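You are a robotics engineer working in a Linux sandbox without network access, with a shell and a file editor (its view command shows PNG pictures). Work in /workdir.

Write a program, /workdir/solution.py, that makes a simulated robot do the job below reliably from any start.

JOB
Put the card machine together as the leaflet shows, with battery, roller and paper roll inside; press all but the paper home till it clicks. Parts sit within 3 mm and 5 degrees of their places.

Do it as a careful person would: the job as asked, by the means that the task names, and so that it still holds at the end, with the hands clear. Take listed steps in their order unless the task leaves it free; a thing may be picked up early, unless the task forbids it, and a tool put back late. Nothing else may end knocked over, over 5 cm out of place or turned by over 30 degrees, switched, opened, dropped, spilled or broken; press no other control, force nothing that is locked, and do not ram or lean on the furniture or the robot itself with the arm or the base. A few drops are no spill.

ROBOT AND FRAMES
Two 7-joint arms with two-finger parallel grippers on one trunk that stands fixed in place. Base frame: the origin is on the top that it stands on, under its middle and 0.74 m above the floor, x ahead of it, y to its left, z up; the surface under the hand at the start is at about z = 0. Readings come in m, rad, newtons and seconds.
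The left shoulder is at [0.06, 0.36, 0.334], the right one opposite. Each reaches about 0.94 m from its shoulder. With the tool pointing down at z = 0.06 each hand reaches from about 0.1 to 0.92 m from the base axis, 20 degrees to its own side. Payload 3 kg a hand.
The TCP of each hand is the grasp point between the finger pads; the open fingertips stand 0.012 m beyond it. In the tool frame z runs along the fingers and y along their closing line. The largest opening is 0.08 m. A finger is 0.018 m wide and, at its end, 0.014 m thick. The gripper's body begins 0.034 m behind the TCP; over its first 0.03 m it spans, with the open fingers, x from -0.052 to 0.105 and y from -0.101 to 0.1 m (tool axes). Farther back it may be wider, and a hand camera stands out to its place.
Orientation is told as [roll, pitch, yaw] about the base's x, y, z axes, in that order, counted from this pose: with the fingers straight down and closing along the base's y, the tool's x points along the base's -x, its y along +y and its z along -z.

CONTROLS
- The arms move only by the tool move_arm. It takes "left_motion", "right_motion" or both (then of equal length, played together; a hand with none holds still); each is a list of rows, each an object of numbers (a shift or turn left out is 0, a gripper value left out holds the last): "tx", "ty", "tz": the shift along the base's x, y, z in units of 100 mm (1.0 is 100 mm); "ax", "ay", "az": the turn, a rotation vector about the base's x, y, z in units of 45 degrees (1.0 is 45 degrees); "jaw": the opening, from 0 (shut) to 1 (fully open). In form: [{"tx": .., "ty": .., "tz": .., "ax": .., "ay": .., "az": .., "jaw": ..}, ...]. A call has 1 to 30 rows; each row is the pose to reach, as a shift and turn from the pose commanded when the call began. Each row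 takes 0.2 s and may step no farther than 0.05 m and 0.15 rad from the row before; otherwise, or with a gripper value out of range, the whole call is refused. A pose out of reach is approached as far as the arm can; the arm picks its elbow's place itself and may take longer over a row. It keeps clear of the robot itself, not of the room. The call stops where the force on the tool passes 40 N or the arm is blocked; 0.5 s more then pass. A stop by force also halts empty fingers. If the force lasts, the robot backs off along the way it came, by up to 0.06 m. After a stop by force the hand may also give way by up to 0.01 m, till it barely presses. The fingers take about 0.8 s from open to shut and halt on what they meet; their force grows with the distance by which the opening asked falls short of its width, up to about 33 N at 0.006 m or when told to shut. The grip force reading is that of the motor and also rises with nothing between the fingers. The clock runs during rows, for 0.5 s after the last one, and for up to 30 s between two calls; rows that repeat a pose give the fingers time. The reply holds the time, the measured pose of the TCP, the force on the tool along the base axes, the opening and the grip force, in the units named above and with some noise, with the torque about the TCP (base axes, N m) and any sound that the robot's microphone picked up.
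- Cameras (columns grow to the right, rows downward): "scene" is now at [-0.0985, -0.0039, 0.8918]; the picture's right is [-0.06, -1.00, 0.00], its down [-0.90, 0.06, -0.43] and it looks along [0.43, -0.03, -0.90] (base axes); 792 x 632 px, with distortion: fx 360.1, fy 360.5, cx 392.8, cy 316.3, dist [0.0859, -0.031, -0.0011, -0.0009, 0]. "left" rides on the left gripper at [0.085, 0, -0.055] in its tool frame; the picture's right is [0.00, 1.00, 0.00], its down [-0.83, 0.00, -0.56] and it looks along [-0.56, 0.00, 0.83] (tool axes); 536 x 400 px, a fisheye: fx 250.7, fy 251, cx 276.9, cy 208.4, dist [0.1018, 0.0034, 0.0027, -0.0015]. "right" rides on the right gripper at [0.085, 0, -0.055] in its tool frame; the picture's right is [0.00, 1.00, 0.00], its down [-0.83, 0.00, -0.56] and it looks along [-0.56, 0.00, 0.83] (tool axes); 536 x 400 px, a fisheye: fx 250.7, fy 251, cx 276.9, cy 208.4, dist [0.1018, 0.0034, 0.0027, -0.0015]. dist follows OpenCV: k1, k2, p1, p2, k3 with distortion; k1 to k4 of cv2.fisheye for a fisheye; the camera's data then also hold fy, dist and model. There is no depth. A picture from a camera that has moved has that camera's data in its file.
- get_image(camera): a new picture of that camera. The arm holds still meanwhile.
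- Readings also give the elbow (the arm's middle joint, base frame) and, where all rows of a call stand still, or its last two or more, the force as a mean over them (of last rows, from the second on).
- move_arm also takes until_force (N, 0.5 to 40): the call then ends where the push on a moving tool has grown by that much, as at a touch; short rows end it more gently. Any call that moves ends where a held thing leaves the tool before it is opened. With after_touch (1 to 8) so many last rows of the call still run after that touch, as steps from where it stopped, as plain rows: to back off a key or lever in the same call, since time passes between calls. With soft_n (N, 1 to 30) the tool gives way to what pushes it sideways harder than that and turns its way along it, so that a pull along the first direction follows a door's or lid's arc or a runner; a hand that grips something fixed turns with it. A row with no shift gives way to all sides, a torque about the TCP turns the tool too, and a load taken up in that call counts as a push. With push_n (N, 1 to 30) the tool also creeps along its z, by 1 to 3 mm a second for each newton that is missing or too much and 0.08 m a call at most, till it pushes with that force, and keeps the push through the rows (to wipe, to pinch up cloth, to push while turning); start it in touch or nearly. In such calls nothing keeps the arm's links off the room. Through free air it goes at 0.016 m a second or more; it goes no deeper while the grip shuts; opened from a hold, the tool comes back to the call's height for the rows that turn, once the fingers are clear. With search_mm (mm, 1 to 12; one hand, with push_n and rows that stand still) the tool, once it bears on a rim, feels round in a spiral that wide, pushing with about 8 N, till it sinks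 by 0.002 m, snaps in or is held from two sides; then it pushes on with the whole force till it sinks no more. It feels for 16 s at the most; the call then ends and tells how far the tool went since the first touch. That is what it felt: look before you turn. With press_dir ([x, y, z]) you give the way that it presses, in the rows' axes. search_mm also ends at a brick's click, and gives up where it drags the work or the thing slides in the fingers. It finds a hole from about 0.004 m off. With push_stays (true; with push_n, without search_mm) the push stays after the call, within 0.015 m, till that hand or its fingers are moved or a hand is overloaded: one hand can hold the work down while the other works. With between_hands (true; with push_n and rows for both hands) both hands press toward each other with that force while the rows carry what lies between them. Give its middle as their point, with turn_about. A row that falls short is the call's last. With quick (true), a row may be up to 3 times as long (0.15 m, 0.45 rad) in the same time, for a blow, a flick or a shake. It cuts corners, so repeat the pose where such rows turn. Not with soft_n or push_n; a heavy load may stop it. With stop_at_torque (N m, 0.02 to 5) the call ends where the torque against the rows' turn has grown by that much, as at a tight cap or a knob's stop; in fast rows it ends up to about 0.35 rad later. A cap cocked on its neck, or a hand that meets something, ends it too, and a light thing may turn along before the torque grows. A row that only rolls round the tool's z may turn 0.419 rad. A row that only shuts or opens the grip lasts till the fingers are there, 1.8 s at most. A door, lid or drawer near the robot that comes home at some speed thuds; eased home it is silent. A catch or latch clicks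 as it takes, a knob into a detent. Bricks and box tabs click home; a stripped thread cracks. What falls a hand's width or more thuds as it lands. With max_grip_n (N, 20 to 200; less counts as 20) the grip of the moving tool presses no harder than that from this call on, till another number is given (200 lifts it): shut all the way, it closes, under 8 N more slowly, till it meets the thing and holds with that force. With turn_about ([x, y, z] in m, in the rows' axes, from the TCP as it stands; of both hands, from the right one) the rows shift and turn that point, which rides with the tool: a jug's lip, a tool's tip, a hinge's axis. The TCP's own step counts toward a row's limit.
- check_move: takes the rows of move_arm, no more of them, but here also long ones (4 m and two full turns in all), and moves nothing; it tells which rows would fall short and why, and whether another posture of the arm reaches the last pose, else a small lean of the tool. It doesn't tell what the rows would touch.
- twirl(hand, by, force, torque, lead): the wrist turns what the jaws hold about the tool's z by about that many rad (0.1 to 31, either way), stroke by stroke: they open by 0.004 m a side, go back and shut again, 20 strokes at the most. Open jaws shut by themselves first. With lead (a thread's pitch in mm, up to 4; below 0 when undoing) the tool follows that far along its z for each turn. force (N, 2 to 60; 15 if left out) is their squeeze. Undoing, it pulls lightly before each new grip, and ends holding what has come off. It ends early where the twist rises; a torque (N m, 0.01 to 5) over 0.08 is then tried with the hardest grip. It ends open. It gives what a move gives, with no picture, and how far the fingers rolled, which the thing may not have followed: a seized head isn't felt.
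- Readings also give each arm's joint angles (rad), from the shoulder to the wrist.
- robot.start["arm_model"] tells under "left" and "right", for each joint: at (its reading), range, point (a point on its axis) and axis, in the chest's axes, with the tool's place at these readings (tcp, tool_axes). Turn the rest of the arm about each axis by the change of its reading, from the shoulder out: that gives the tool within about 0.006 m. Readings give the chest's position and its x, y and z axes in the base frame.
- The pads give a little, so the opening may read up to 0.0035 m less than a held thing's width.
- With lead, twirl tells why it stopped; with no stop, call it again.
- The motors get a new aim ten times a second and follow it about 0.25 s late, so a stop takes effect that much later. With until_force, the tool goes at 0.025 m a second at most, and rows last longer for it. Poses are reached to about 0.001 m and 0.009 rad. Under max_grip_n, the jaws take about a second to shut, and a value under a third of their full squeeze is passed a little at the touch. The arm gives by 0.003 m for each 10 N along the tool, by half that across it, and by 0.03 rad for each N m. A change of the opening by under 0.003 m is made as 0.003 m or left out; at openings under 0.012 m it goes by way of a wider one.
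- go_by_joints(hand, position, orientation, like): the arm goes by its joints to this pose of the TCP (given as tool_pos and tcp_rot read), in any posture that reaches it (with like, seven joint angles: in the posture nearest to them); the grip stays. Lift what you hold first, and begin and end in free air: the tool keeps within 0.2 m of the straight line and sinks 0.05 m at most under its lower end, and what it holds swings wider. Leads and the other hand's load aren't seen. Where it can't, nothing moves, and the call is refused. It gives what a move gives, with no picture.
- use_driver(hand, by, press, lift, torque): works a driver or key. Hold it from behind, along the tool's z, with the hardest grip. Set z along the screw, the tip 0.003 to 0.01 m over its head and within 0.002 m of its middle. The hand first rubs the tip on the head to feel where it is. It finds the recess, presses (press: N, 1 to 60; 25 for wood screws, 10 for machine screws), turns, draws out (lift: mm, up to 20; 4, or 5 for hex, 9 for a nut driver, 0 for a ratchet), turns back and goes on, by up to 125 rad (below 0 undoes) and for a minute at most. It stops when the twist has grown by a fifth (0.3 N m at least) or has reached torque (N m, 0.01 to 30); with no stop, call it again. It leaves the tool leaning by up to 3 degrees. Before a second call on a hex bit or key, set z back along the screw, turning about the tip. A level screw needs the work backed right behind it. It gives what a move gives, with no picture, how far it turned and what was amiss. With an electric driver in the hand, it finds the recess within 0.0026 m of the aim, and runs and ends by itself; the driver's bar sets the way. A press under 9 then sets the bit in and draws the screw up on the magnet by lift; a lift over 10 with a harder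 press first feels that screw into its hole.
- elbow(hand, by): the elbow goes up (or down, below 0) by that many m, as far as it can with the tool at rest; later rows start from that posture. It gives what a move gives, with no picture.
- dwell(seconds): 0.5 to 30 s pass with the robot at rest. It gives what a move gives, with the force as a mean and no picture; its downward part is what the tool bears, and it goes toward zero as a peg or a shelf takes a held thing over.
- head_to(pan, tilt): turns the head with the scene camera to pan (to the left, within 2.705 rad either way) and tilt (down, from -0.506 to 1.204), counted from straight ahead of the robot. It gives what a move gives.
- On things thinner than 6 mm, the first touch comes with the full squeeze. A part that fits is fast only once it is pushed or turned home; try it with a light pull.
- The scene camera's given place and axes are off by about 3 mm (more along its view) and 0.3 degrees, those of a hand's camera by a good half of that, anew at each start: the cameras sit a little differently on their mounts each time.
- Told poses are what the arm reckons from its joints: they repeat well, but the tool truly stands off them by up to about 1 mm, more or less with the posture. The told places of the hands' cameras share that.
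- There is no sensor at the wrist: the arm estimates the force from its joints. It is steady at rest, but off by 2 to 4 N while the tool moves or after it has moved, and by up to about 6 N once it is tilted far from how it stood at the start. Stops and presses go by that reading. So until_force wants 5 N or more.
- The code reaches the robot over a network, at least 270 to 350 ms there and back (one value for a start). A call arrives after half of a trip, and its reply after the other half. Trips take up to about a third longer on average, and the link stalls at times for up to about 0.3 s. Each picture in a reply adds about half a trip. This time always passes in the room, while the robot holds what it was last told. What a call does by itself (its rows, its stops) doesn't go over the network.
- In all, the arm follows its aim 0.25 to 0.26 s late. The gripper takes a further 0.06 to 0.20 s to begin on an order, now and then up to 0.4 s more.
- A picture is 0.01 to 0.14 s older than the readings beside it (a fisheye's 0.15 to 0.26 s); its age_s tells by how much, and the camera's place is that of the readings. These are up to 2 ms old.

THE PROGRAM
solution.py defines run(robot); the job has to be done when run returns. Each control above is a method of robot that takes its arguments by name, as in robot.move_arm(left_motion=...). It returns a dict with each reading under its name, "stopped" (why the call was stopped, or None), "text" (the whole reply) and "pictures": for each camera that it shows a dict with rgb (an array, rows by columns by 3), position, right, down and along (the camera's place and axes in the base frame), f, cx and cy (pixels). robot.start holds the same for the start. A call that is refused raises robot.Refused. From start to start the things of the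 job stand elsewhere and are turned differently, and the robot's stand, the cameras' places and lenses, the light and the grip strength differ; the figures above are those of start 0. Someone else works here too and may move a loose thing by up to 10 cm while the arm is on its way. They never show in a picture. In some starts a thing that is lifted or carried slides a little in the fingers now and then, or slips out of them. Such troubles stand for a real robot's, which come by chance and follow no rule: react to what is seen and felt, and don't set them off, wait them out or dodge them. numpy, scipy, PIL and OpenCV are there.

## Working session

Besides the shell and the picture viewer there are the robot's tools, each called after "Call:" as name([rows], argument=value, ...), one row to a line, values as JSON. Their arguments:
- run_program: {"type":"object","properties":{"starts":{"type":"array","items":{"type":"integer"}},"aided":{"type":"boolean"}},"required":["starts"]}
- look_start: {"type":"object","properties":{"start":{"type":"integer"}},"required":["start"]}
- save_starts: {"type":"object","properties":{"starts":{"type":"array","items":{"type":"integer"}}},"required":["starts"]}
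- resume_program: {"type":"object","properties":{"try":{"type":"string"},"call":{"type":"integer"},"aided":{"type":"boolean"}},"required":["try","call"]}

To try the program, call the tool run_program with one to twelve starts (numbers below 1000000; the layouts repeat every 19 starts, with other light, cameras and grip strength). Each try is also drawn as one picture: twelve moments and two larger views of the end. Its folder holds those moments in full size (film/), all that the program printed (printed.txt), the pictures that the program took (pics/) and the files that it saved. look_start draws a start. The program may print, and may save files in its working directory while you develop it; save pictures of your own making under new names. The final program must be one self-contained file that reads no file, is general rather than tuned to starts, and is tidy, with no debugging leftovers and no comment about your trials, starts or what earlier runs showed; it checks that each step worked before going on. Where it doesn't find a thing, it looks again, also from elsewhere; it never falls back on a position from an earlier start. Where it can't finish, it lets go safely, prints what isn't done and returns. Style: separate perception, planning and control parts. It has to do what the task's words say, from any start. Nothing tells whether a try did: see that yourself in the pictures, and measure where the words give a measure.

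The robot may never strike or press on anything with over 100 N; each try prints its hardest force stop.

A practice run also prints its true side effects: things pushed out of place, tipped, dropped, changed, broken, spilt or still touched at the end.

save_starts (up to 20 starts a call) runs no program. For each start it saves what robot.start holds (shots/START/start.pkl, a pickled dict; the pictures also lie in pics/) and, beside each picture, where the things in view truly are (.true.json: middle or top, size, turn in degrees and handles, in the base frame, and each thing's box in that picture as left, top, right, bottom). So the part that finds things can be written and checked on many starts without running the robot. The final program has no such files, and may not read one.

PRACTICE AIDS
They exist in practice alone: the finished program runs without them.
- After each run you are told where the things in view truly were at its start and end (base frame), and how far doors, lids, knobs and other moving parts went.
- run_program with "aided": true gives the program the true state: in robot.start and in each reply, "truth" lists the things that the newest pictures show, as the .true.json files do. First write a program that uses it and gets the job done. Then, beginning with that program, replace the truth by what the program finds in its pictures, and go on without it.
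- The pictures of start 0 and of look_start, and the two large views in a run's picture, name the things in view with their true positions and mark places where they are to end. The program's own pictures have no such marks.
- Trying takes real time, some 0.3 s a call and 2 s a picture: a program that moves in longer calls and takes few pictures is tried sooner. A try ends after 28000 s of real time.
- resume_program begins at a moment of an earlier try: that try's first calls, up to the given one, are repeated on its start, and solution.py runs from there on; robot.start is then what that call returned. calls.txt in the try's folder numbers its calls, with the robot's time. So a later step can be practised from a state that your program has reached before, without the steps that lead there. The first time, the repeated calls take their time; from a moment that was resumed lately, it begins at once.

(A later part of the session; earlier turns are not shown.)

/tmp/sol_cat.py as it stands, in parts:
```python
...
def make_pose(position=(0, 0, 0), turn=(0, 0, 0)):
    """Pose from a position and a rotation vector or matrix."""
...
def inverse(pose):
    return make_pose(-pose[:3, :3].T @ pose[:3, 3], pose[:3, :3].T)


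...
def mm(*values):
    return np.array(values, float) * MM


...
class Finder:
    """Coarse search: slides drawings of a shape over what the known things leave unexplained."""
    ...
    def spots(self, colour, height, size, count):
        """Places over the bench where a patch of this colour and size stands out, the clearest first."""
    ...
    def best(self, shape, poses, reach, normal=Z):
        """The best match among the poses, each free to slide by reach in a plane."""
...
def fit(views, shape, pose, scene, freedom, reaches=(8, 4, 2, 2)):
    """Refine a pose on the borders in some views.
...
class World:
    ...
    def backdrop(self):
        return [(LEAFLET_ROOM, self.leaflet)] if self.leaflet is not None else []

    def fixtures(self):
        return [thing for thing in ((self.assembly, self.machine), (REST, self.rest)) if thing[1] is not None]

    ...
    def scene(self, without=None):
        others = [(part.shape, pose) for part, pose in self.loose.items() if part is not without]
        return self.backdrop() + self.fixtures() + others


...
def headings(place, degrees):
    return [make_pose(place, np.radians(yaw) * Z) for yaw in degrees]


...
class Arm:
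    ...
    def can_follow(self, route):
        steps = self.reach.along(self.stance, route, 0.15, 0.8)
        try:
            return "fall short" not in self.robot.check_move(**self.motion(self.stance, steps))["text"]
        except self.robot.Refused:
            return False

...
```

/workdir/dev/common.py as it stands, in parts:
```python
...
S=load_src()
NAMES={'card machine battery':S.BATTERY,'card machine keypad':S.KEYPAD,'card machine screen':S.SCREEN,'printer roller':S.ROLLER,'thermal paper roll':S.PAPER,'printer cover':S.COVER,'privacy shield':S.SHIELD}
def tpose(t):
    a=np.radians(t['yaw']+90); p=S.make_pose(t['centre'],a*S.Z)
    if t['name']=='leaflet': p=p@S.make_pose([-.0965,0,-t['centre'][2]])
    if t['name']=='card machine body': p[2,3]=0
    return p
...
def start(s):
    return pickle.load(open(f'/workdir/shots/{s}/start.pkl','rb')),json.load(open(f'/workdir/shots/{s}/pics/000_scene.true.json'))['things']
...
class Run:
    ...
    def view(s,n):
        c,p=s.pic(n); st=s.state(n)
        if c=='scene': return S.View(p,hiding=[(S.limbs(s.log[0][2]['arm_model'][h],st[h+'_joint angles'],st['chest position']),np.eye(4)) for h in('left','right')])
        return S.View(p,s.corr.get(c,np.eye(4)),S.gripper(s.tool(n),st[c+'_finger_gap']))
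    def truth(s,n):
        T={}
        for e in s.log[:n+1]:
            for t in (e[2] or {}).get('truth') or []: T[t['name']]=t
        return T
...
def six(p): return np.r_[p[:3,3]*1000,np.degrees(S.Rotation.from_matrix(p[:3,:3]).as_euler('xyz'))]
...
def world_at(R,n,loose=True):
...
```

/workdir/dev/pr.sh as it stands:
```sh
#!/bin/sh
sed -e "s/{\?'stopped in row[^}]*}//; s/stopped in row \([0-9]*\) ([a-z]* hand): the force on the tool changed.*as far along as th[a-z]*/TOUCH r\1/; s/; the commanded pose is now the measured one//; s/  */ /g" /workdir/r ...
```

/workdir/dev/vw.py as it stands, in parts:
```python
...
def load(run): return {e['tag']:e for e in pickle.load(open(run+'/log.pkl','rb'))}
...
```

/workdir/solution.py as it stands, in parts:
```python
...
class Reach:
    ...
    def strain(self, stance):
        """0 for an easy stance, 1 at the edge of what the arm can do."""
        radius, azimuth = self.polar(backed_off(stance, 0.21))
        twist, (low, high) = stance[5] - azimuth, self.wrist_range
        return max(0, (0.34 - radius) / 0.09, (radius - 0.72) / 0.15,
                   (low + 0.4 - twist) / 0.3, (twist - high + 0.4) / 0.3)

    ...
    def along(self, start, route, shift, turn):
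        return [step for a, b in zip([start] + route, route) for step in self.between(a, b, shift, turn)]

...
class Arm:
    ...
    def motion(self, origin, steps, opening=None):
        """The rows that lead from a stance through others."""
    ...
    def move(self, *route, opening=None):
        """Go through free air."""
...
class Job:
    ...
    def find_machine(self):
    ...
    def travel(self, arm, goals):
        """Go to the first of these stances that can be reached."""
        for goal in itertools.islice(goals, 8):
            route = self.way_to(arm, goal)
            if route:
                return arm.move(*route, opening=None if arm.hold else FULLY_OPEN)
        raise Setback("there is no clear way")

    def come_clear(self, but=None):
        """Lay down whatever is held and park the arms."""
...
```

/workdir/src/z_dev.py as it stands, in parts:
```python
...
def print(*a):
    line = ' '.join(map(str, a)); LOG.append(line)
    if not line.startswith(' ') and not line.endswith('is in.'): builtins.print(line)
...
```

View /workdir/v/a.png

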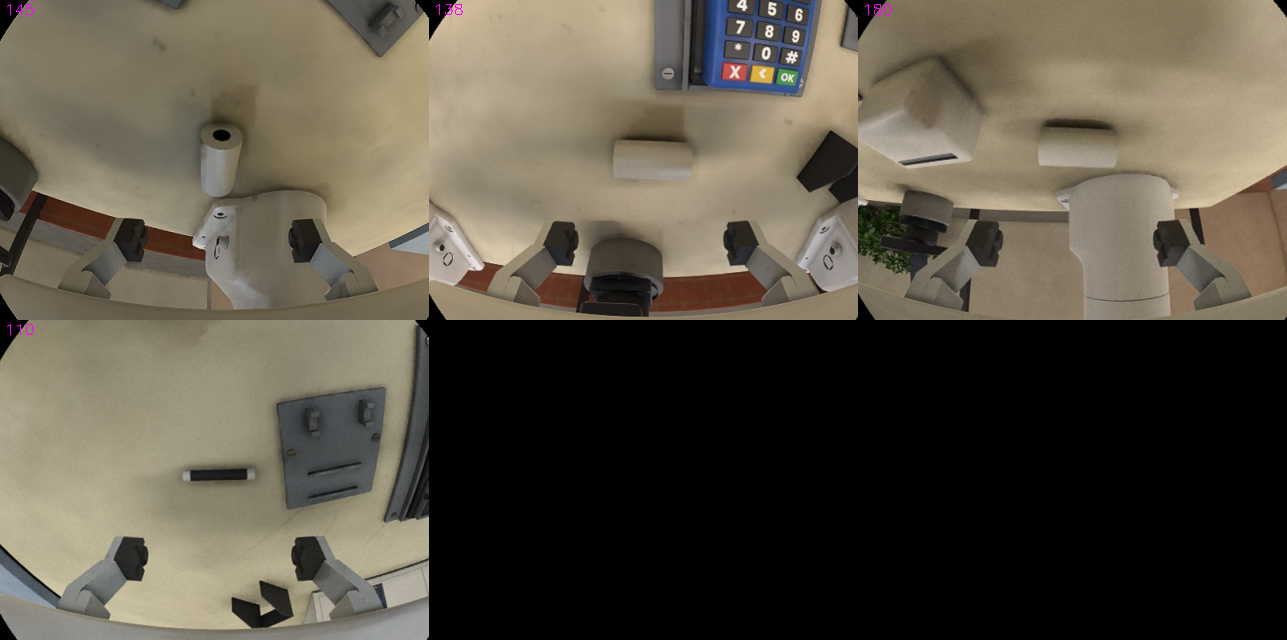

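```bash
cd /workdir && for s in 10 13 14 15; do echo == $s; sh dev/pr.sh 008_start$s 200 | grep -v check | grep -B3 -A2 "not where" | head -24; done
```

```text
== 10
 #141 found cov:0.66@467,-232,-167 pri:0.75@456,-362,49 pap:0.64@141,-229,119
 #142 grasp paper roll left [ 141.08 -229.15 20. 0. -14.9 -151.27] open 0.048 cost 5.4 legs 1 ([0.138, -0.23, 0.015], 115.0, 0)
 #145 found 
The paper roll: it is not where it was.
 #149 found cov:0.62@467,-232,-166 pri:0.73@456,-363,50 pap:0.60@141,-229,119
 #150 grasp paper roll left [ 141.1 -229.06 20. 0. -14.9 -150.71] open 0.048 cost 5.4 legs 1 ([0.138, -0.23, 0.015], 115.0, 0)
 #153 found 
The paper roll: it is not where it was.
 #157 found cov:0.68@467,-232,-166 pri:0.71@456,-363,49 pap:0.62@141,-229,119
 #158 grasp paper roll left [ 141.05 -229.27 20. 0. -14.9 -150.89] open 0.048 cost 5.4 legs 1 ([0.138, -0.23, 0.015], 115.0, 0)
 #161 found 
The paper roll: it is not where it was.
 #165 found cov:0.69@466,-232,-167 pri:0.71@456,-362,50 pap:0.61@141,-229,119
 #166 grasp paper roll left [ 140.81 -229.32 20. 0. -14.9 -151.04] open 0.048 cost 5.4 legs 1 ([0.138, -0.23, 0.015], 115.0, 0)
 #169 found 
The paper roll: it is not where it was.
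 #173 found cov:0.63@467,-232,-167 pri:0.74@456,-362,49 pap:0.64@140,-229,119
 #174 grasp paper roll left [ 140.41 -229.44 20. 0. -14.9 -150.84] open 0.048 cost 5.4 legs 1 ([0.138, -0.23, 0.015], 115.0, 0)
 #177 found 
The paper roll: it is not where it was.
 #181 found cov:0.66@467,-232,-167 pri:0.72@456,-363,49 pap:0.66@141,-229,119
 #182 grasp paper roll left [ 140.69 -229.2 20. 0. -14.9 -151.18] open 0.048 cost 5.4 legs 1 ([0.138, -0.23, 0.015], 115.0, 0)
 #185 found 
The paper roll: it is not where it was.
== 13
 #107 found cov:0.82@132,-189,-65 pri:0.80@539,-175,41 pap:0.90@298,256,150 rol:0.71@313,-183,166
 #108 grasp roller right [ 313.28 -182.57 14.5 -0. 0. -13.59] open 0.068 cost 0.9 legs 1 ([0.313, -0.184, 0.004], 168.0, 0)
 #110 found 
The roller: it is not where it was.
 #113 found cov:0.81@132,-189,-65 pri:0.80@539,-175,41 pap:0.90@298,256,150 rol:0.68@313,-183,166
 #114 grasp roller right [ 313.3 -182.63 14.5 -0. 0. -13.62] open 0.068 cost 0.9 legs 1 ([0.313, -0.184, 0.004], 168.0, 0)
 #116 found 
The roller: it is not where it was.
 #119 found cov:0.82@132,-189,-65 pri:0.80@539,-175,41 pap:0.89@298,256,150 rol:0.66@313,-183,166
 #120 grasp roller right [ 313.32 -182.65 14.5 -0. -0. -13.51] open 0.068 cost 0.9 legs 1 ([0.313, -0.184, 0.004], 168.0, 0)
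 #122 found 
The roller: it is not where it was.
 #125 found cov:0.84@132,-189,-65 pri:0.80@539,-175,41 pap:0.87@298,256,150 rol:0.63@313,-183,166
 #126 grasp roller right [ 313.34 -182.68 14.5 -0. 0. -13.54] open 0.068 cost 0.9 legs 1 ([0.313, -0.184, 0.004], 168.0, 0)
 #128 found 
The roller: it is not where it was.
 #131 found cov:0.79@132,-189,-65 pri:0.80@539,-175,41 pap:0.89@298,256,150 rol:0.66@313,-183,166
 #132 grasp roller right [ 313.34 -182.62 14.5 -0. 0. -13.5 ] open 0.068 cost 0.9 legs 1 ([0.313, -0.184, 0.004], 168.0, 0)
 #134 found 
The roller: it is not where it was.
 #137 found cov:0.82@132,-189,-65 pri:0.80@539,-175,41 pap:0.90@298,256,150 rol:0.66@313,-183,166
 #138 grasp roller right [ 313.27 -182.65 14.5 -0. 0. -13.6 ] open 0.068 cost 0.9 legs 1 ([0.313, -0.184, 0.004], 168.0, 0)
 #140 found 
The roller: it is not where it was.
== 14
 #134 found cov:0.66@446,-317,-20 pri:0.72@151,-232,-19 pap:0.86@169,-37,-1
 #135 grasp paper roll left [ 168.51 -37.05 20. -0. 0. -180.74] open 0.075 cost 0.3 legs 1 ([0.169, -0.038, 0.015], -4.0, 0)
 #138 found pri:0.81@154,-233,-19
The paper roll: it is not where it was.
 #142 found cov:0.75@446,-317,-26 pri:0.66@151,-232,-19 pap:0.88@168,-37,-1
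 #143 grasp paper roll left [ 168.48 -37.03 20. -0. -0. -180.91] open 0.075 cost 0.3 legs 1 ([0.169, -0.038, 0.015], -4.0, 0)
 #146 found pri:0.79@155,-233,-19
The paper roll: it is not where it was.
 #150 found cov:0.75@446,-317,-26 pri:0.66@151,-232,-19 pap:0.88@168,-37,-1
 #151 grasp paper roll left [ 168.4 -37.02 20. -0. 0. -180.92] open 0.075 cost 0.3 legs 1 ([0.169, -0.038, 0.015], -4.0, 0)
 #154 found pri:0.77@155,-232,-19
The paper roll: it is not where it was.
 #158 found cov:0.67@446,-317,-20 pri:0.71@151,-232,-19 pap:0.86@169,-37,-1
 #159 grasp paper roll left [ 168.51 -37.01 20. -0. 0. -180.69] open 0.075 cost 0.3 legs 1 ([0.169, -0.038, 0.015], -4.0, 0)
 #162 found pri:0.79@154,-232,-19
The paper roll: it is not where it was.
 #166 found cov:0.68@446,-317,-20 pri:0.72@151,-232,-19 pap:0.88@168,-37,-1
 #167 grasp paper roll left [ 168.47 -36.99 20. -0. 0. -180.75] open 0.075 cost 0.3 legs 1 ([0.169, -0.038, 0.015], -4.0, 0)
 #170 found pri:0.79@155,-232,-19
The paper roll: it is not where it was.
 #174 found cov:0.70@446,-317,-20 pri:0.72@151,-232,-19 pap:0.83@168,-37,-1
 #175 grasp paper roll left [ 168.35 -36.99 20. -0. 0. -180.72] open 0.075 cost 0.3 legs 1 ([0.169, -0.038, 0.015], -4.0, 0)
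 #178 found pri:0.80@154,-232,-19
The paper roll: it is not where it was.
== 15
 #167 found cov:0.63@253,-190,12 pri:0.71@452,-227,125 pap:0.61@210,-297,0
 #176 grasp paper roll left [ 209.65 -296.54 29. 0. -29.8 -179.53] open 0.063 cost 5.9 legs 3 ([0.21, -0.297, 0.015], 176.0, 0)
 #180 found 
The paper roll: it is not where it was.
 #185 found cov:0.61@253,-189,12 pri:0.71@452,-227,125 pap:0.56@210,-297,0
 #194 grasp paper roll left [ 209.85 -297.26 29. 0. -29.8 -179.81] open 0.063 cost 5.9 legs 3 ([0.21, -0.297, 0.015], 176.0, 0)
 #198 found 
The paper roll: it is not where it was.
 #203 found cov:0.61@253,-190,12 pri:0.71@452,-227,125 pap:0.55@210,-297,0
 #212 grasp paper roll left [ 209.85 -296.91 29. 0. -29.8 -179.75] open 0.063 cost 5.9 legs 3 ([0.21, -0.297, 0.015], 176.0, 0)
 #216 found 
The paper roll: it is not where it was.
 #221 found cov:0.53@253,-189,13 pri:0.71@452,-227,125 pap:0.61@210,-297,0
 #230 grasp paper roll left [ 209.66 -297.26 29. 0. -29.8 -179.78] open 0.063 cost 5.9 legs 3 ([0.21, -0.297, 0.015], 176.0, 0)
 #234 found 
The paper roll: it is not where it was.
 #239 found cov:0.61@253,-189,12 pri:0.71@452,-227,125 pap:0.54@210,-296,1
 #248 grasp paper roll left [ 209.51 -296.3 29. 0. -29.8 -179.39] open 0.063 cost 5.9 legs 3 ([0.21, -0.297, 0.015], 176.0, 0)
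 #252 found 
The paper roll: it is not where it was.
 #257 found cov:0.60@253,-189,13 pri:0.71@452,-227,125 pap:0.59@210,-297,0
 #266 grasp paper roll left [ 209.77 -297.27 29. 0. -29.8 -179.82] open 0.063 cost 5.9 legs 3 ([0.21, -0.297, 0.015], 176.0, 0)
 #270 found 
The paper roll: it is not where it was.
```

```bash
cd /workdir/dev && cat > t_miss.py <<'E'
from common import *
import time
for r,n,nm in (('008_start10',145,'thermal paper roll'),('008_start14',138,'thermal paper roll'),('008_start15',180,'thermal paper roll'),('008_start13',110,'printer roller')):
    R=Run(r); v=R.view(n); T=R.truth(n); w=world_at(R,n); p=NAMES[nm]; tp=tpose(T[nm])
    f=S.Finder(v,w.backdrop(),w.fixtures(),2)
    sp=f.spots(p.shape[0].colour,p.size[2]/2,np.sqrt(p.size[0]*p.size[1]),12)
    print(r,'spots',[(int(np.linalg.norm(s-tp[:3,3])*1e3)) for s in sp])
    b=f.best(p.shape,S.headings(tp[:3,3],range(0,180,15)),.03); print(' rough',six(S.inverse(tp)@b.pose),b.merit)
    for off in ((0,0,0,0),(4,3,0,.07),(-6,5,0,-.1)):
        m=S.fit([v],p.shape,tp@S.make_pose(S.mm(*off[:3]),off[3]*S.Z),w.scene(p),S.ON_TABLE,(12,6,3,2)); print(' fit',six(S.inverse(tp)@m.pose),round(m.merit,2),m.votes)
    for off in ((40,0,0,0),(-40,30,0,.07),(60,50,0,-.1),(0,70,0,0),(20,0,0,0)):
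        m=S.fit([v],p.shape,tp@S.make_pose(S.mm(*off[:3]),off[3]*S.Z),w.scene(p),S.ON_TABLE,(12,6,3,2)); print(' false',six(S.inverse(tp)@m.pose),round(m.merit,2),m.votes)
E
python t_miss.py
```

```text
008_start10 spots [116, 181, 150, 116, 57, 208, 257, 251]
 rough [ 36.71  59.22  -0.     0.     0.   -40.  ] 0.713420301380724
 fit [-0.41  0.37  0.    0.   -0.   -0.25] 0.94 103
 fit [-0.4   0.38  0.    0.    0.   -0.07] 0.93 101
 fit [-0.44  0.5  -0.    0.   -0.   -0.54] 0.91 95
 false [40. -0. -0. -0.  0.  0.] 0.0 -118
 false [-31.91  30.72  -0.    -0.    -0.     3.24] 0.24 -37
 false [59.99 50.01  0.   -0.   -0.   -5.72] 0.0 -95
 false [ 0.09 69.94 -0.    0.    0.    0.04] 0.1 -41
 false [20.72 -0.52 -0.    0.    0.    0.1 ] 0.08 -101
008_start14 spots [12, 126, 172, 168, 196]
 rough [ -9.35   2.01  -0.     0.     0.   169.  ] 0.049707588263317545
 fit [-0.2   0.77  0.   -0.    0.    0.57] 0.96 103
 fit [-0.18  0.77  0.01 -0.    0.    0.78] 0.97 107
 fit [-0.24  0.81  0.    0.    0.    0.26] 0.95 101
 false [40.34 -0.57 -0.    0.   -0.    0.99] 0.23 -68
 false [-43.29  29.84   0.    -0.     0.     3.81] 0.0 -91
 false [59.99 50.    0.   -0.   -0.   -5.73] 0.0 -121
 false [ 0.02 62.98 -0.   -0.    0.    0.29] 0.09 -95
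 false [24.95  0.03 -0.    0.    0.    0.59] 0.14 -89
008_start15 spots [15, 114, 179, 449, 205, 255, 189, 323]
 rough [   2.4     0.17   -0.      0.      0.   -176.  ] 0.5405417939536592
 fit [-0.09 -0.37  0.01  0.    0.   -0.04] 0.93 99
 fit [-0.06 -0.33  0.01  0.    0.    0.37] 0.93 99
 fit [-0.13 -0.39  0.01 -0.    0.   -0.58] 0.92 97
 false [23.94 -3.1  -0.01 -0.   -0.    0.33] 0.36 -23
 false [-39.69  30.04   0.     0.    -0.     3.99] 0.13 -100
 false [60.26 49.49  0.    0.   -0.   -5.78] 0.02 -42
 false [ 1.94 68.98  0.   -0.    0.    0.36] 0.08 -88
 false [22.93 -2.86  0.   -0.    0.    0.71] 0.41 -15
008_start13 spots [216, 249, 340, 327, 3, 199, 214, 124, 80, 172, 177, 60]
 rough [-0. -0. -0.  0.  0. -3.] 0.7730074208411798
 fit [-0.33 -0.6  -0.   -0.    0.   -0.14] 0.94 81
 fit [-0.32 -0.59  0.   -0.   -0.   -0.  ] 0.92 79
 fit [-0.34 -0.58 -0.    0.   -0.   -0.34] 0.92 79
 false [39.97  0.09 -0.    0.   -0.   -0.  ] 0.0 -98
 false [-40.04  29.99   0.    -0.    -0.     4.  ] 0.0 -76
 false [60.08 49.99 -0.    0.   -0.   -5.7 ] 0.0 -92
 false [ 0.02 69.98 -0.   -0.   -0.   -0.01] 0.0 -76
 false [14.88 -0.5   0.    0.    0.    0.13] 0.07 -82
```

```bash
cd /workdir/dev && cat > t_checks.py <<'E'
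from common import *
import re,collections
C=collections.Counter(); ex={}
for d in sorted(glob.glob('/workdir/runs/00[78]_*')):
    R=Run(d.split('/')[-1]+'' if not d.endswith('start1') else d.split('/')[-1])
    for n,e in enumerate(R.log):
        if e[0]=='check_move' and e[2]:
            k=re.sub(r'-?\d+(\.\d+)?','N',e[2]['text']); k=re.sub(r'(N, )+N','N',k).replace('left','S').replace('right','S'); C[k]+=1; ex[k]=(d[-11:],n,e[2]['text'])
for k,c in C.most_common(9): print(c,ex[k][:2],ex[k][2][:700],'\n')
print(R.log[0][2]['arm_model']['left'])
E
python t_checks.py
```

```text
524 ('/008_start9', 192) every row is in reach 

441 ('/008_start6', 222) left hand would fall short: row 1, 2 (row 1: the arm would meet the robot's body; short by 0.007 m and 0.07 rad; no clear posture reaches the last pose from here; it does with the tool turned by [-0.244, 0.07, 0.0] rad about the base axes) 

120 ('/008_start5', 438) right hand would fall short: row 11, 12, 13, 14 (row 11: the arm would meet the other arm; short by 0.039 m and 0.157 rad; no clear posture reaches the last pose from here; it does with the tool turned by [0.367, 0.349, -0.14] rad about the base axes) 

116 ('/008_start5', 463) right hand would fall short: row 1, 2 (row 1: the arm would meet the other arm; short by 0.01 m and 0.017 rad; another posture of the arm reaches the last pose) 

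14 ('/008_start2', 61) left hand would fall short: row 2 (row 2: the arm would meet the robot's body; short by 0.073 m and 0.0 rad; another posture of the arm reaches the last pose) 

14 ('/008_start4', 446) left hand would fall short: row 12, 13, 14, 15 (row 12: the arm is stretched; short by 0.1 m and 0.611 rad; no clear posture reaches the last pose from here; it does with the tool turned by [-0.471, 0.105, 0.192] rad about the base axes) 

11 ('008_start16', 159) right hand would fall short: row 13, 14, 15, 16 (row 13: the arm is stretched; short by 0.136 m and 0.663 rad; another posture of the arm reaches the last pose) 

7 ('/008_start2', 64) right hand would fall short: row 13, 14, 15, 16, 17 (row 13: the arm is stretched; short by 0.125 m and 0.209 rad; no clear posture reaches the last pose from here) 

1 ('008_start16', 122) right hand would fall short: row 12, 13, 14, 15, 16 (row 12: joint 3 at its end (1 is at the shoulder); short by 0.042 m and 0.052 rad; another posture of the arm reaches the last pose) 

{'at': [0.18623, -0.24312, 0.21223, 2.34799, 0.05917, 1.03201, 0.36146], 'range': [[-2.86234, 2.86234], [-1.72788, 1.72788], [-2.86234, 2.86234], [0.10472, 3.03687], [-2.86234, 2.86234], [-0.57596, 3.12414], [-3.64774, 2.07694]], 'point': [[0.06, 0.36, 0.0], [0.06, 0.36, 0.0], [-0.0148, 0.3741, 0.3067], [0.059, 0.3425, 0.3262], [0.405, 0.2062, 0.1999], [0.405, 0.2062, 0.1999], [0.4873, 0.1751, 0.0929]], 'axis': [[0.0, 0.0, -1.0], [0.1852, 0.9827, 0.0], [0.2366, -0.0446, -0.9706], [0.3819, 0.9228, 0.0507], [-0.8028, 0.3041, 0.5129], [0.3542, 0.9352, -0.0001], [-0.0003, 0.0002, 1.0]], 'slides': [False, False, False, False, False, False, False], 'tcp': [0.4874, 0.175, -0.0071], 'tool_axes': [[-1.0, 0.0005, -0.0003], [0.0005, 1.0, -0.0002], [0.0003, -0.0002, -1.0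]]}
```

```bash
cd /workdir && sh dev/pr.sh 008_start5 260 | grep -v check | sed -n 8,34p; echo; sh dev/pr.sh 008_start4 230 | grep -v check | grep -A22 -m1 "grasp paper"
```

```text
 #36 hold [ 0.63 -0.12 -11.18 -0. -0.27 -180. ] 0.96
 #39 hold [ 0.66 -0.35 -11.31 -0. -0.47 -179.99] 0.99
 rel [-0.27 -0.06 28.46 -0.22 -0.32 0.21] mach [ 0.23 0.09 -0.57 -0.01 -0.03 0.07]
 #41 hold [ 0.78 -0.03 -11.3 -0. -0.57 179.97] 0.94
 rel [ 0.49 0.31 5.65 -0.19 0.16 -0.34] mach [ 0.24 0.11 -0.43 -0.05 -0.04 0.06]
 #43 hold [ 0.71 -0.22 -11.26 -0. -0.45 179.97] 0.98
 rel [-0.56 -0.35 5.66 0.31 -0.18 0.22] mach [ 0.23 0.16 -0.21 -0.03 -0.04 0.08]
 #45 hold [ 0.58 -0.23 -11.44 -0.01 -0.55 179.96] 0.99
 rel [ 0.56 -0.4 6.18 -0.2 0.17 0.23] mach [ 0.05 0.01 -0.62 -0.03 -0.03 0.06]
 #46 t114.4 right {'until_force': 9} [0.2149, 0.0503, 0.0384] [-0.007, -0.003, 3.14] F [0.4, -0.9, 3.1] gap 0.035 TOUCH 
 #47 t116.4 right {'push_n': 14} [0.2157, 0.0508, 0.0381] [-0.007, -0.002, 3.14] F [-0.2, -3.3, 12.9] gap 0.035 None 
 #48 t118.4 right {'push_n': 22} [0.2152, 0.0504, 0.0371] [-0.007, -0.002, 3.14] F [-1.2, -6.1, 22.2] gap 0.035 None {'heard': 'snap'}
 rel [-0.75 -0.24 0.62 0.06 -0.03 -0.12] mach [ 0.75 0.24 -0.62 -0.06 0.03 0.12]
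 #52 seated [-0.57 0.49 -0.02 0.01 -1.14 -0.13] 1.0 ([0.215, 0.05, 0.026], 0.0, 0)
The battery is in.
 #56 found cov:0.55@312,-251,-109 key:0.36@184,259,44 scr:0.52@306,281,-135 pri:0.76@138,-82,164 pap:0.61@419,-45,120 rol:0.46@445,118,75
 #63 grasp keypad right [183.68 259.48 18.15 0. -29.8 134.15] open 0.080 cost 6.4 legs 3 ([0.185, 0.259, 0.011], 44.0, 0)
 #66 found key:0.43@185,260,44 scr:0.57@306,281,-135
 #69 grasp keypad right [184.69 259.7 18.08 -0. -14.9 133.77] open 0.080 cost 5.4 legs 1 ([0.185, 0.259, 0.011], 44.0, 0)
 #74 hold [ -2.14 -0.2 -7.5 -14.9 0.4 -90.07] 0.94
 #83 found cov:0.60@312,-251,-109 key:0.38@180,220,44 scr:0.53@306,281,-135 pri:0.66@138,-82,164 pap:0.60@419,-46,120 rol:0.46@445,118,75
 #105 grasp keypad right [180.09 219.79 18.15 0. -14.9 134.11] open 0.080 cost 5.4 legs 1 ([0.181, 0.22, 0.011], 44.0, 0)
 #108 found key:0.55@181,220,44
 #127 grasp keypad right [181.12 220.12 18.13 -0. 0. 133.77] open 0.080 cost 4.3 legs 1 ([0.181, 0.22, 0.011], 44.0, 0)
 #131 t231.5 right {} [0.1805, 0.2203, 0.0546] [0.0, 0.0, 2.335] F [2.7, 1.1, -1.8] gap 0.0713 None {'right hand out of reach, approached as far as the arm can': 'row 2 (row 2: the arm would meet the other arm; short by 0.008 m and 0.0 rad)'}
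 #132 t232.5 right {} [0.1806, 0.2204, 0.0546] [-0.002, 0.0, 2.335] F [2.5, 1.4, -1.6] gap 0.0713 None {'right hand out of reach, approached as far as the arm can': 'row 1 (row 1: the arm would meet the other arm; short by 0.009 m and 0.0 rad)'}
The keypad: the arm fell short.

 #158 grasp paper roll left [ 214.15 -273. 20. 0. 0. -151.5 ] open 0.048 cost 4.3 legs 1 ([0.213, -0.272, 0.015], 114.0, 0)
 #161 found pap:0.53@214,-271,114
 #163 grasp paper roll left [ 222.35 -267.33 20. 0. 0. -156.02] open 0.048 cost 4.8 legs 1 ([0.213, -0.272, 0.015], 114.0, 0)
 #168 hold [ 9.56 -0.44 -4.87 -0. 0. -89.99] 0.82
 #177 found cov:0.59@479,90,61 pri:0.74@474,-63,26 pap:0.67@220,-261,119
 #209 grasp paper roll left [ 220.43 -260.96 20. 0. 0. -150.9 ] open 0.048 cost 4.3 legs 1 ([0.218, -0.26, 0.015], 114.0, 5)
 #212 found pap:0.51@219,-260,115
 #242 grasp paper roll left [ 219.2 -259.72 20. 0. 0. -155.48] open 0.048 cost 4.3 legs 1 ([0.218, -0.26, 0.015], 114.0, 5)
 #247 hold [ 0.02 -0.1 -4.92 -0. -0. -90. ] 0.81
 #256 found cov:0.64@479,90,62 pri:0.75@474,-63,26 pap:0.66@220,-262,118
 #288 grasp paper roll left [ 220.39 -261.91 20. 0. 0. -152.24] open 0.048 cost 4.3 legs 1 ([0.219, -0.261, 0.015], 114.0, 5)
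 #291 found pap:0.50@220,-260,115
 #321 grasp paper roll left [ 220.28 -260.12 20. 0. 0. -155.35] open 0.048 cost 4.3 legs 1 ([0.219, -0.261, 0.015], 114.0, 5)
 #326 hold [ 0.04 -0.04 -4.86 -0. -0. -90. ] 0.8
 #335 found cov:0.67@479,90,62 pri:0.74@474,-63,26 pap:0.65@222,-260,119
 #369 grasp paper roll left [ 221.65 -260.27 20. 0. 0. -151.45] open 0.048 cost 4.3 legs 1 ([0.218, -0.26, 0.015], 115.0, 6)
 #372 found pap:0.47@220,-260,115
 #402 grasp paper roll left [ 219.55 -259.5 20. 0. 0. -155.38] open 0.048 cost 4.3 legs 1 ([0.218, -0.26, 0.015], 115.0, 6)
 #407 hold [ 0.99 -0.13 -4.6 -0. 0. -90.04] 0.77
 #416 found cov:0.58@479,90,61 pri:0.74@474,-63,26 pap:0.62@220,-262,118
 #448 grasp paper roll left [ 220.33 -262.49 20. 0. 0. -152. ] open 0.048 cost 4.3 legs 1 ([0.219, -0.261, 0.015], 115.0, 6)
 #451 found pap:0.43@220,-260,115
 #481 grasp paper roll left [ 220.13 -260.42 20. 0. 0. -154.95] open 0.048 cost 4.3 legs 1 ([0.219, -0.261, 0.015], 115.0, 6)
```

```bash
cd /workdir/dev && cat > t_lay.py <<'E'
from common import *
for s in range(19):
    st,T=start(s); out=[]
    for t in T:
        if t['name'] in NAMES:
            c=np.array(t['centre']); d=min(np.hypot(c[0]-.06,abs(c[1])-.36),np.hypot(c[0],c[1])+.06)
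            if d<.225: out.append(f"{NAMES[t['name']].name[:7]} {c[0]:.3f},{c[1]:.3f} y{(t['yaw']+270)%360-180:.0f} d{d:.2f}")
    print(s,len(T),' | '.join(out))
E
python t_lay.py
```

```text
0 9 paper r 0.200,-0.230 y-129 d0.19
1 9 
2 9 battery 0.248,0.262 y143 d0.21
3 9 keypad 0.179,0.246 y98 d0.16 | privacy 0.280,-0.380 y-174 d0.22
4 9 paper r 0.213,-0.272 y114 d0.18 | keypad 0.090,0.208 y115 d0.15 | roller 0.138,0.082 y152 d0.22
5 8 battery 0.100,0.103 y45 d0.20 | keypad 0.185,0.259 y44 d0.16 | privacy 0.138,-0.082 y163 d0.22
6 9 screen 0.145,0.173 y83 d0.21 | privacy 0.188,-0.218 y-16 d0.19
7 9 battery 0.163,0.192 y-136 d0.20 | privacy 0.138,-0.184 y41 d0.19
8 9 paper r 0.089,-0.051 y62 d0.16 | keypad 0.272,0.286 y-136 d0.22
9 9 
10 9 paper r 0.138,-0.230 y115 d0.15 | roller 0.211,-0.220 y133 d0.21
11 8 paper r 0.183,-0.256 y76 d0.16 | battery 0.087,-0.019 y-121 d0.15 | keypad 0.089,0.214 y27 d0.15 | roller 0.109,0.023 y-83 d0.17
12 8 privacy 0.078,-0.161 y51 d0.20
13 8 screen 0.207,0.229 y10 d0.20 | printer 0.131,-0.189 y-68 d0.19
14 9 privacy 0.154,-0.232 y-19 d0.16
15 9 paper r 0.210,-0.297 y176 d0.16 | battery 0.125,-0.052 y-53 d0.20
16 9 paper r 0.101,-0.213 y120 d0.15 | keypad 0.232,0.298 y-104 d0.18
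17 9 keypad 0.195,0.273 y169 d0.16 | privacy 0.127,-0.151 y0 d0.22
18 8 battery 0.100,-0.035 y-180 d0.17 | privacy 0.204,-0.240 y100 d0.19
```

Call:
look_start(start=11)

```text
t: 0.0
left_tool_pos: [0.613, 0.1531, 0.3482]
left_tcp_rot: [0.0, 0.0, 0.0]
left_contact_force: [0.0, 0.0, 0.0]
left_ft_torque: [0.0, 0.0, 0.0]
left_finger_gap: 0.0799
left_finger_force: 0.0
left_joint angles: [0.283, 0.115, 0.08, 1.88, -0.01, 1.145, 0.365]
left_elbow: [0.1721, 0.321, 0.6379]
right_tool_pos: [0.5319, -0.374, 0.291]
right_tcp_rot: [-0.002, -0.003, 0.003]
right_contact_force: [0.0, 0.0, 0.0]
right_ft_torque: [0.0, 0.0, 0.0]
right_finger_gap: 0.0799
right_finger_force: 0.0
right_joint angles: [-0.045, -0.178, 0.016, 2.386, 0.0, 0.929, -0.033]
right_elbow: [0.0851, -0.3599, 0.6599]
chest position: [0.0001, -0.0001, 0.334]
chest axes: [[1.0, 0.0, 0.0], [0.0, 1.0, 0.0], [0.0, 0.0, 1.0]]
head pan, tilt: [-0.148, 1.203]
pictures: runs/009_start11/pics/000_scene.png, runs/009_start11/pics/000_right.png, runs/009_start11/pics/000_left.png
```

```bash
cd /workdir && ls; ls runs/007_start18 runs/007_start18/film; sh dev/pr.sh 007_start18 200 | grep -v check | grep -m3 -A1 "grasp bat"; sh dev/pr.sh 007_start8 200 | grep -v check | grep -m3 -A1 "grasp pap"; cat dev/vw.py | head -40
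```

```text
build.sh
dev
pics
runs
shots
solution.py
src
start0
v
runs/007_start18:
calls.txt
dev.txt
film
film.png
log.pkl
pics
printed.txt
solution.py

runs/007_start18/film:
00_0s.png
01_32s.png
02_78s.png
03_101s.png
04_130s.png
05_166s.png
06_222s.png
07_277s.png
08_337s.png
09_399s.png
10_500s.png
11_557s.png
 #27 grasp battery right [115.21 -36.25 16.8 -0. 44.69 0.45] open 0.046 cost 9.4 legs 1 ([0.1, -0.035, 0.006], -180.0, 0)
 #30 found bat:0.80@100,-35,180 pri:0.69@204,-240,101
 #31 grasp battery right [107.9 -34.92 16.8 -0. 44.69 -0.21] open 0.042 cost 9.0 legs 1 ([0.1, -0.035, 0.006], -180.0, 0)
 #36 hold [ 1.27 0.23 -13.97 -0.01 44.5 179.99] 0.98
--
 #46 grasp battery right [179.17 180.75 16.5 -0. 0. 31.88] open 0.054 cost 0.3 legs 1 ([0.18, 0.18, 0.006], -146.0, 0)
 #49 found bat:0.82@180,180,-146
 #145 grasp paper roll left [ 105.13 -58.56 20. 0. -14.9 -209.86] open 0.036 cost 7.4 legs 1 ([0.089, -0.051, 0.015], 62.0, 0)
 #148 found pap:0.45@88,-51,61
 #149 grasp paper roll left [ 104.43 -59.62 20. 0. -14.9 -208.59] open 0.040 cost 7.0 legs 1 ([0.089, -0.051, 0.015], 62.0, 0)
 #154 hold [ 17.05 0.37 -9.72 -14.9 0. -89.99] 0.73
--
 #165 grasp paper roll left [ 180.56 -160.81 20. -0. 0. -119.7 ] open 0.075 cost 0.3 legs 3 ([0.181, -0.162, 0.015], 62.0, 5)
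 #168 found pap:0.67@181,-162,61
import pickle,cv2,numpy as np,sys
def load(run): return {e['tag']:e for e in pickle.load(open(run+'/log.pkl','rb'))}
def sheet(ims,cols,out,scale=1,rot=False,labels=None):
    L=[]
    for i,im in enumerate(ims):
        if rot: im=im[::-1,::-1]
        im=cv2.resize(np.ascontiguousarray(im),None,fx=scale,fy=scale,interpolation=cv2.INTER_CUBIC)
        if labels: cv2.putText(im,str(labels[i]),(4,14),0,0.5,(255,0,255),1)
        L.append(im)
    H=max(i.shape[0] for i in L);W=max(i.shape[1] for i in L)
    L=[np.pad(i,((0,H-i.shape[0]),(0,W-i.shape[1]),(0,0))) for i in L]
    while len(L)%cols: L.append(np.zeros_like(L[0]))
    cv2.imwrite(out,np.vstack([np.hstack(L[i:i+cols]) for i in range(0,len(L),cols)])[...,::-1])
def project(pic,P):
    P=np.asarray(P,float)-pic['position']
    x,y,z=P@pic['right'],P@pic['down'],P@pic['along']
    k=pic['dist']
    if pic['model']=='fisheye':
        r=np.hypot(x,y)+1e-12; t=np.arctan2(r,z); t2=t*t
        s=t*(1+t2*(k[0]+t2*(k[1]+t2*(k[2]+t2*k[3]))))/r
        u,v=x*s,y*s
    else:
        x,y=x/z,y/z; r2=x*x+y*y; s=1+r2*(k[0]+r2*(k[1]+r2*k[4]))
        u=x*s+2*k[2]*x*y+k[3]*(r2+2*x*x); v=y*s+k[2]*(r2+2*y*y)+2*k[3]*x*y
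    return np.stack([pic['f']*u+pic['cx'],pic['fy']*v+pic['cy']],-1)
def rect(pic,o,ex,ey,xr,yr,res=0.0002,grid=0.01,gamma=1.0):
    xs=np.arange(xr[0],xr[1],res); ys=np.arange(yr[1],yr[0],-res)
    P=np.array(o)+xs[None,:,None]*np.array(ex)+ys[:,None,None]*np.array(ey)
    uv=project(pic,P).astype(np.float32)
    im=cv2.remap(pic['rgb'],uv[...,0],uv[...,1],cv2.INTER_CUBIC)
    im=(255*(im/255.)**gamma).astype(np.uint8)
    if grid:
        for gx in np.arange(np.ceil(xr[0]/grid),xr[1]/grid)*grid:
            c=int(round((gx-xr[0])/res)); cv2.putText(im,'%d'%round(gx*1000),(c-8,10),0,0.35,(255,0,255),1)
            for gy in np.arange(np.ceil(yr[0]/grid),yr[1]/grid)*grid:
                r=int(round((yr[1]-gy)/res))
                cv2.circle(im,(c,r),1,(255,0,0),-1)
                cv2.putText(im,'%d'%round(gy*1000),(0,r+4),0,0.35,(255,0,255),1)
    return im
from scipy.spatial.transform import Rotation as Rot
```

View /workdir/runs/009_start11/pics/000_scene.png

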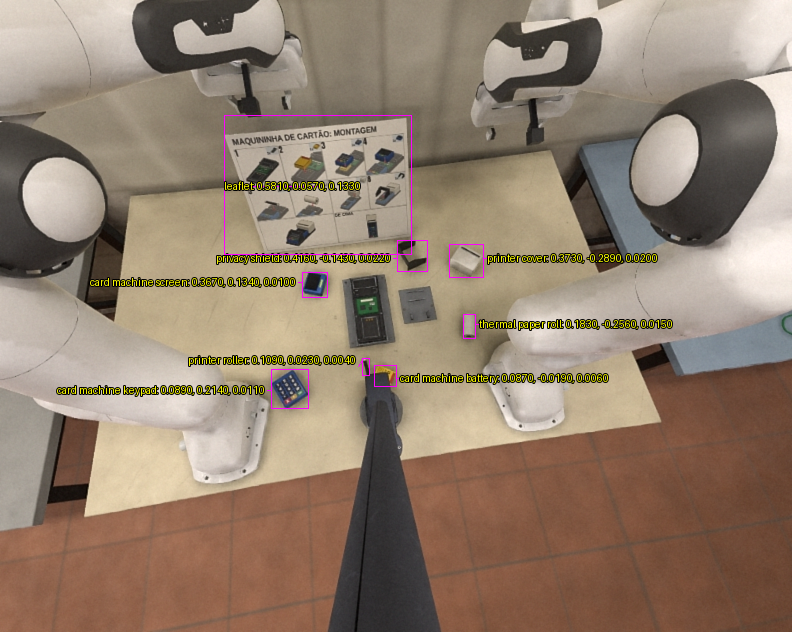

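View /workdir/runs/008_start5/film.png

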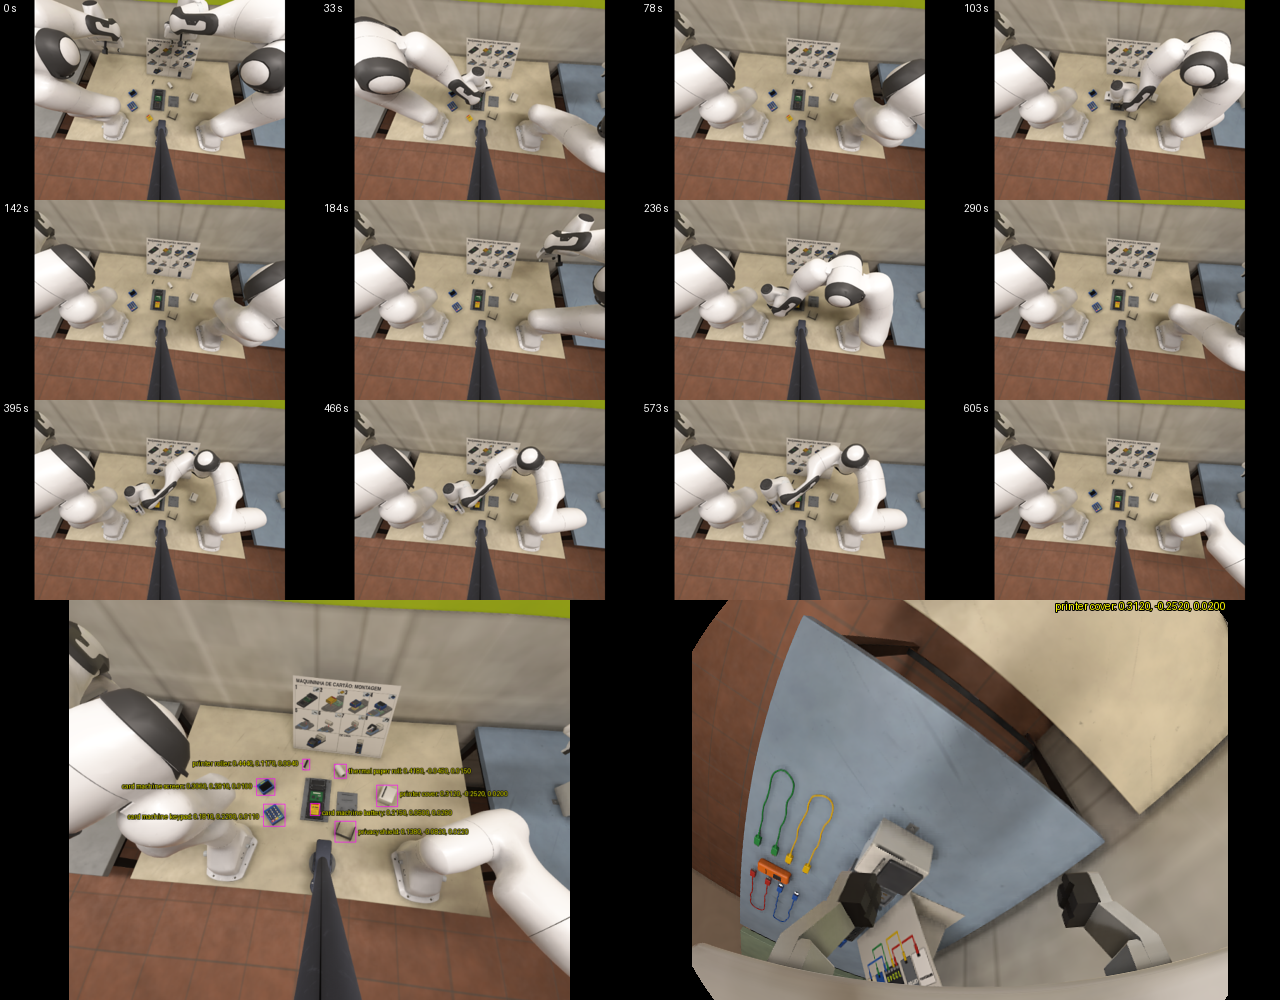

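```bash
cd /workdir && python - <<'E'
import pickle
for s in (11,5,4,8): print(s,pickle.load(open(f'shots/{s}/start.pkl','rb'))['left_tool_pos'])
E
cat > dev/probe_tail.py <<'E'

def plain_run(robot):
    import re
    job = Job(robot); job.find_machine()
    key = round(robot.start['left_tool_pos'][0], 3); mode = MODES[key]
    rng = np.random.default_rng(int(key * 1000)); out = []
    def probe(arm, centre, az, z, pitch, yaw, r0, r1):
        d = np.array([np.cos(az), np.sin(az)])
        first = np.array([*(centre + r0 * d), z, 0, pitch, yaw])
        W = [w for w in (first + [0,0,0,0,0,t] for t in (0, -2*np.pi, 2*np.pi)) if arm.reach.strain(np.r_[centre + (r0 + r1) / 2 * d, w[2:]]) < 0.9]
        if not W: return
        first = W[0]
        lead = arm.reach.along(arm.stance, [np.r_[arm.stance[:3], first[3:]], first], 0.3, 1.5)[:-1]
        n = 30 - len(lead)
        steps = lead + [np.r_[centre + r * d, first[2:]] for r in np.linspace(r0, r1, n)]
        try: text = robot.robot.check_move(**arm.motion(arm.stance, steps))['text']
        except robot.Refused as e: text = 'REFUSED ' + str(e)
        out.append((arm.side, len(lead), np.array(steps), text, [a.joints for a in job.arms]))
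    for arm in job.arms:
        job.come_clear()
        o = arm.reach.outward
        if mode == 'mast' and key == KEY11:
            for st in ([0.24, 0.0, 0.13, 0, 0, -np.pi * o], [0.2, -0.12 * o, 0.13, 0, 0, -np.pi * o - 0.6 * o], [0.17, 0.1 * o, 0.13, 0, 0, -2.3 * o], [0.27, 0, 0.17, 0, -0.5, -np.pi * o]):
                try: job.travel(arm, [np.array(st)]); arm.view()
                except Setback as s: print('  pic', s)
        if mode == 'back':
            other = [a for a in job.arms if a is not arm][0]; p = other.reach.outward
            other.move(np.array([*other.reach.shoulder + 0.36 * np.array([np.cos(1.9), p * np.sin(1.9)]), 0.4, 0, 0, 1.9 * p]))
        job.travel(arm, [np.array([0.33, -0.02 * o, 0.16, 0, 0, -1.0 * o])])
        for k in range(450):
            pitch = rng.choice([0, 0, 0.26, -0.26, 0.52, -0.4, 0.78]); yaw = rng.uniform(-np.pi, np.pi)
            if mode == 'mast': probe(arm, np.zeros(2), -o * rng.uniform(-0.5, 1.3), rng.choice([0.017, 0.017, 0.06, 0.11]), pitch, yaw, 0.26, 0.05)
            else: probe(arm, np.array([0.06, -0.36 * o]), o * rng.uniform(0.1, 1.3), rng.choice([0.017, 0.09]), pitch, yaw, 0.31, 0.1)
        if mode == 'back': other.move(other.reach.parked)
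    job.come_clear()
    pickle.dump(out, open('probe.pkl', 'wb'))
E
python - <<'E'
import pickle,glob
k=lambda s: round(pickle.load(open(f'/workdir/shots/{s}/start.pkl','rb'))['left_tool_pos'][0],3)
src=''.join(open(f).read() for f in sorted(glob.glob('/workdir/src/*.py')))
open('/workdir/solution.py','w').write(src+f"\nKEY11={k(11)}\nMODES={ {k(11):'mast',k(8):'mast',k(5):'feet',k(4):'back'} }\n"+open('/workdir/dev/probe_tail.py').read())
E
tail -40 solution.py | head -8
```

```text
11 [0.613, 0.1531, 0.3482]
5 [0.5281, 0.4152, 0.263]
4 [0.6284, 0.1997, 0.2673]
8 [0.5217, 0.3033, 0.3262]
    pickle.dump(SPY.log, open('log.pkl', 'wb'))

KEY11=0.613
MODES={0.613: 'mast', 0.522: 'mast', 0.528: 'feet', 0.628: 'back'}

def plain_run(robot):
    import re
    job = Job(robot); job.find_machine()
```

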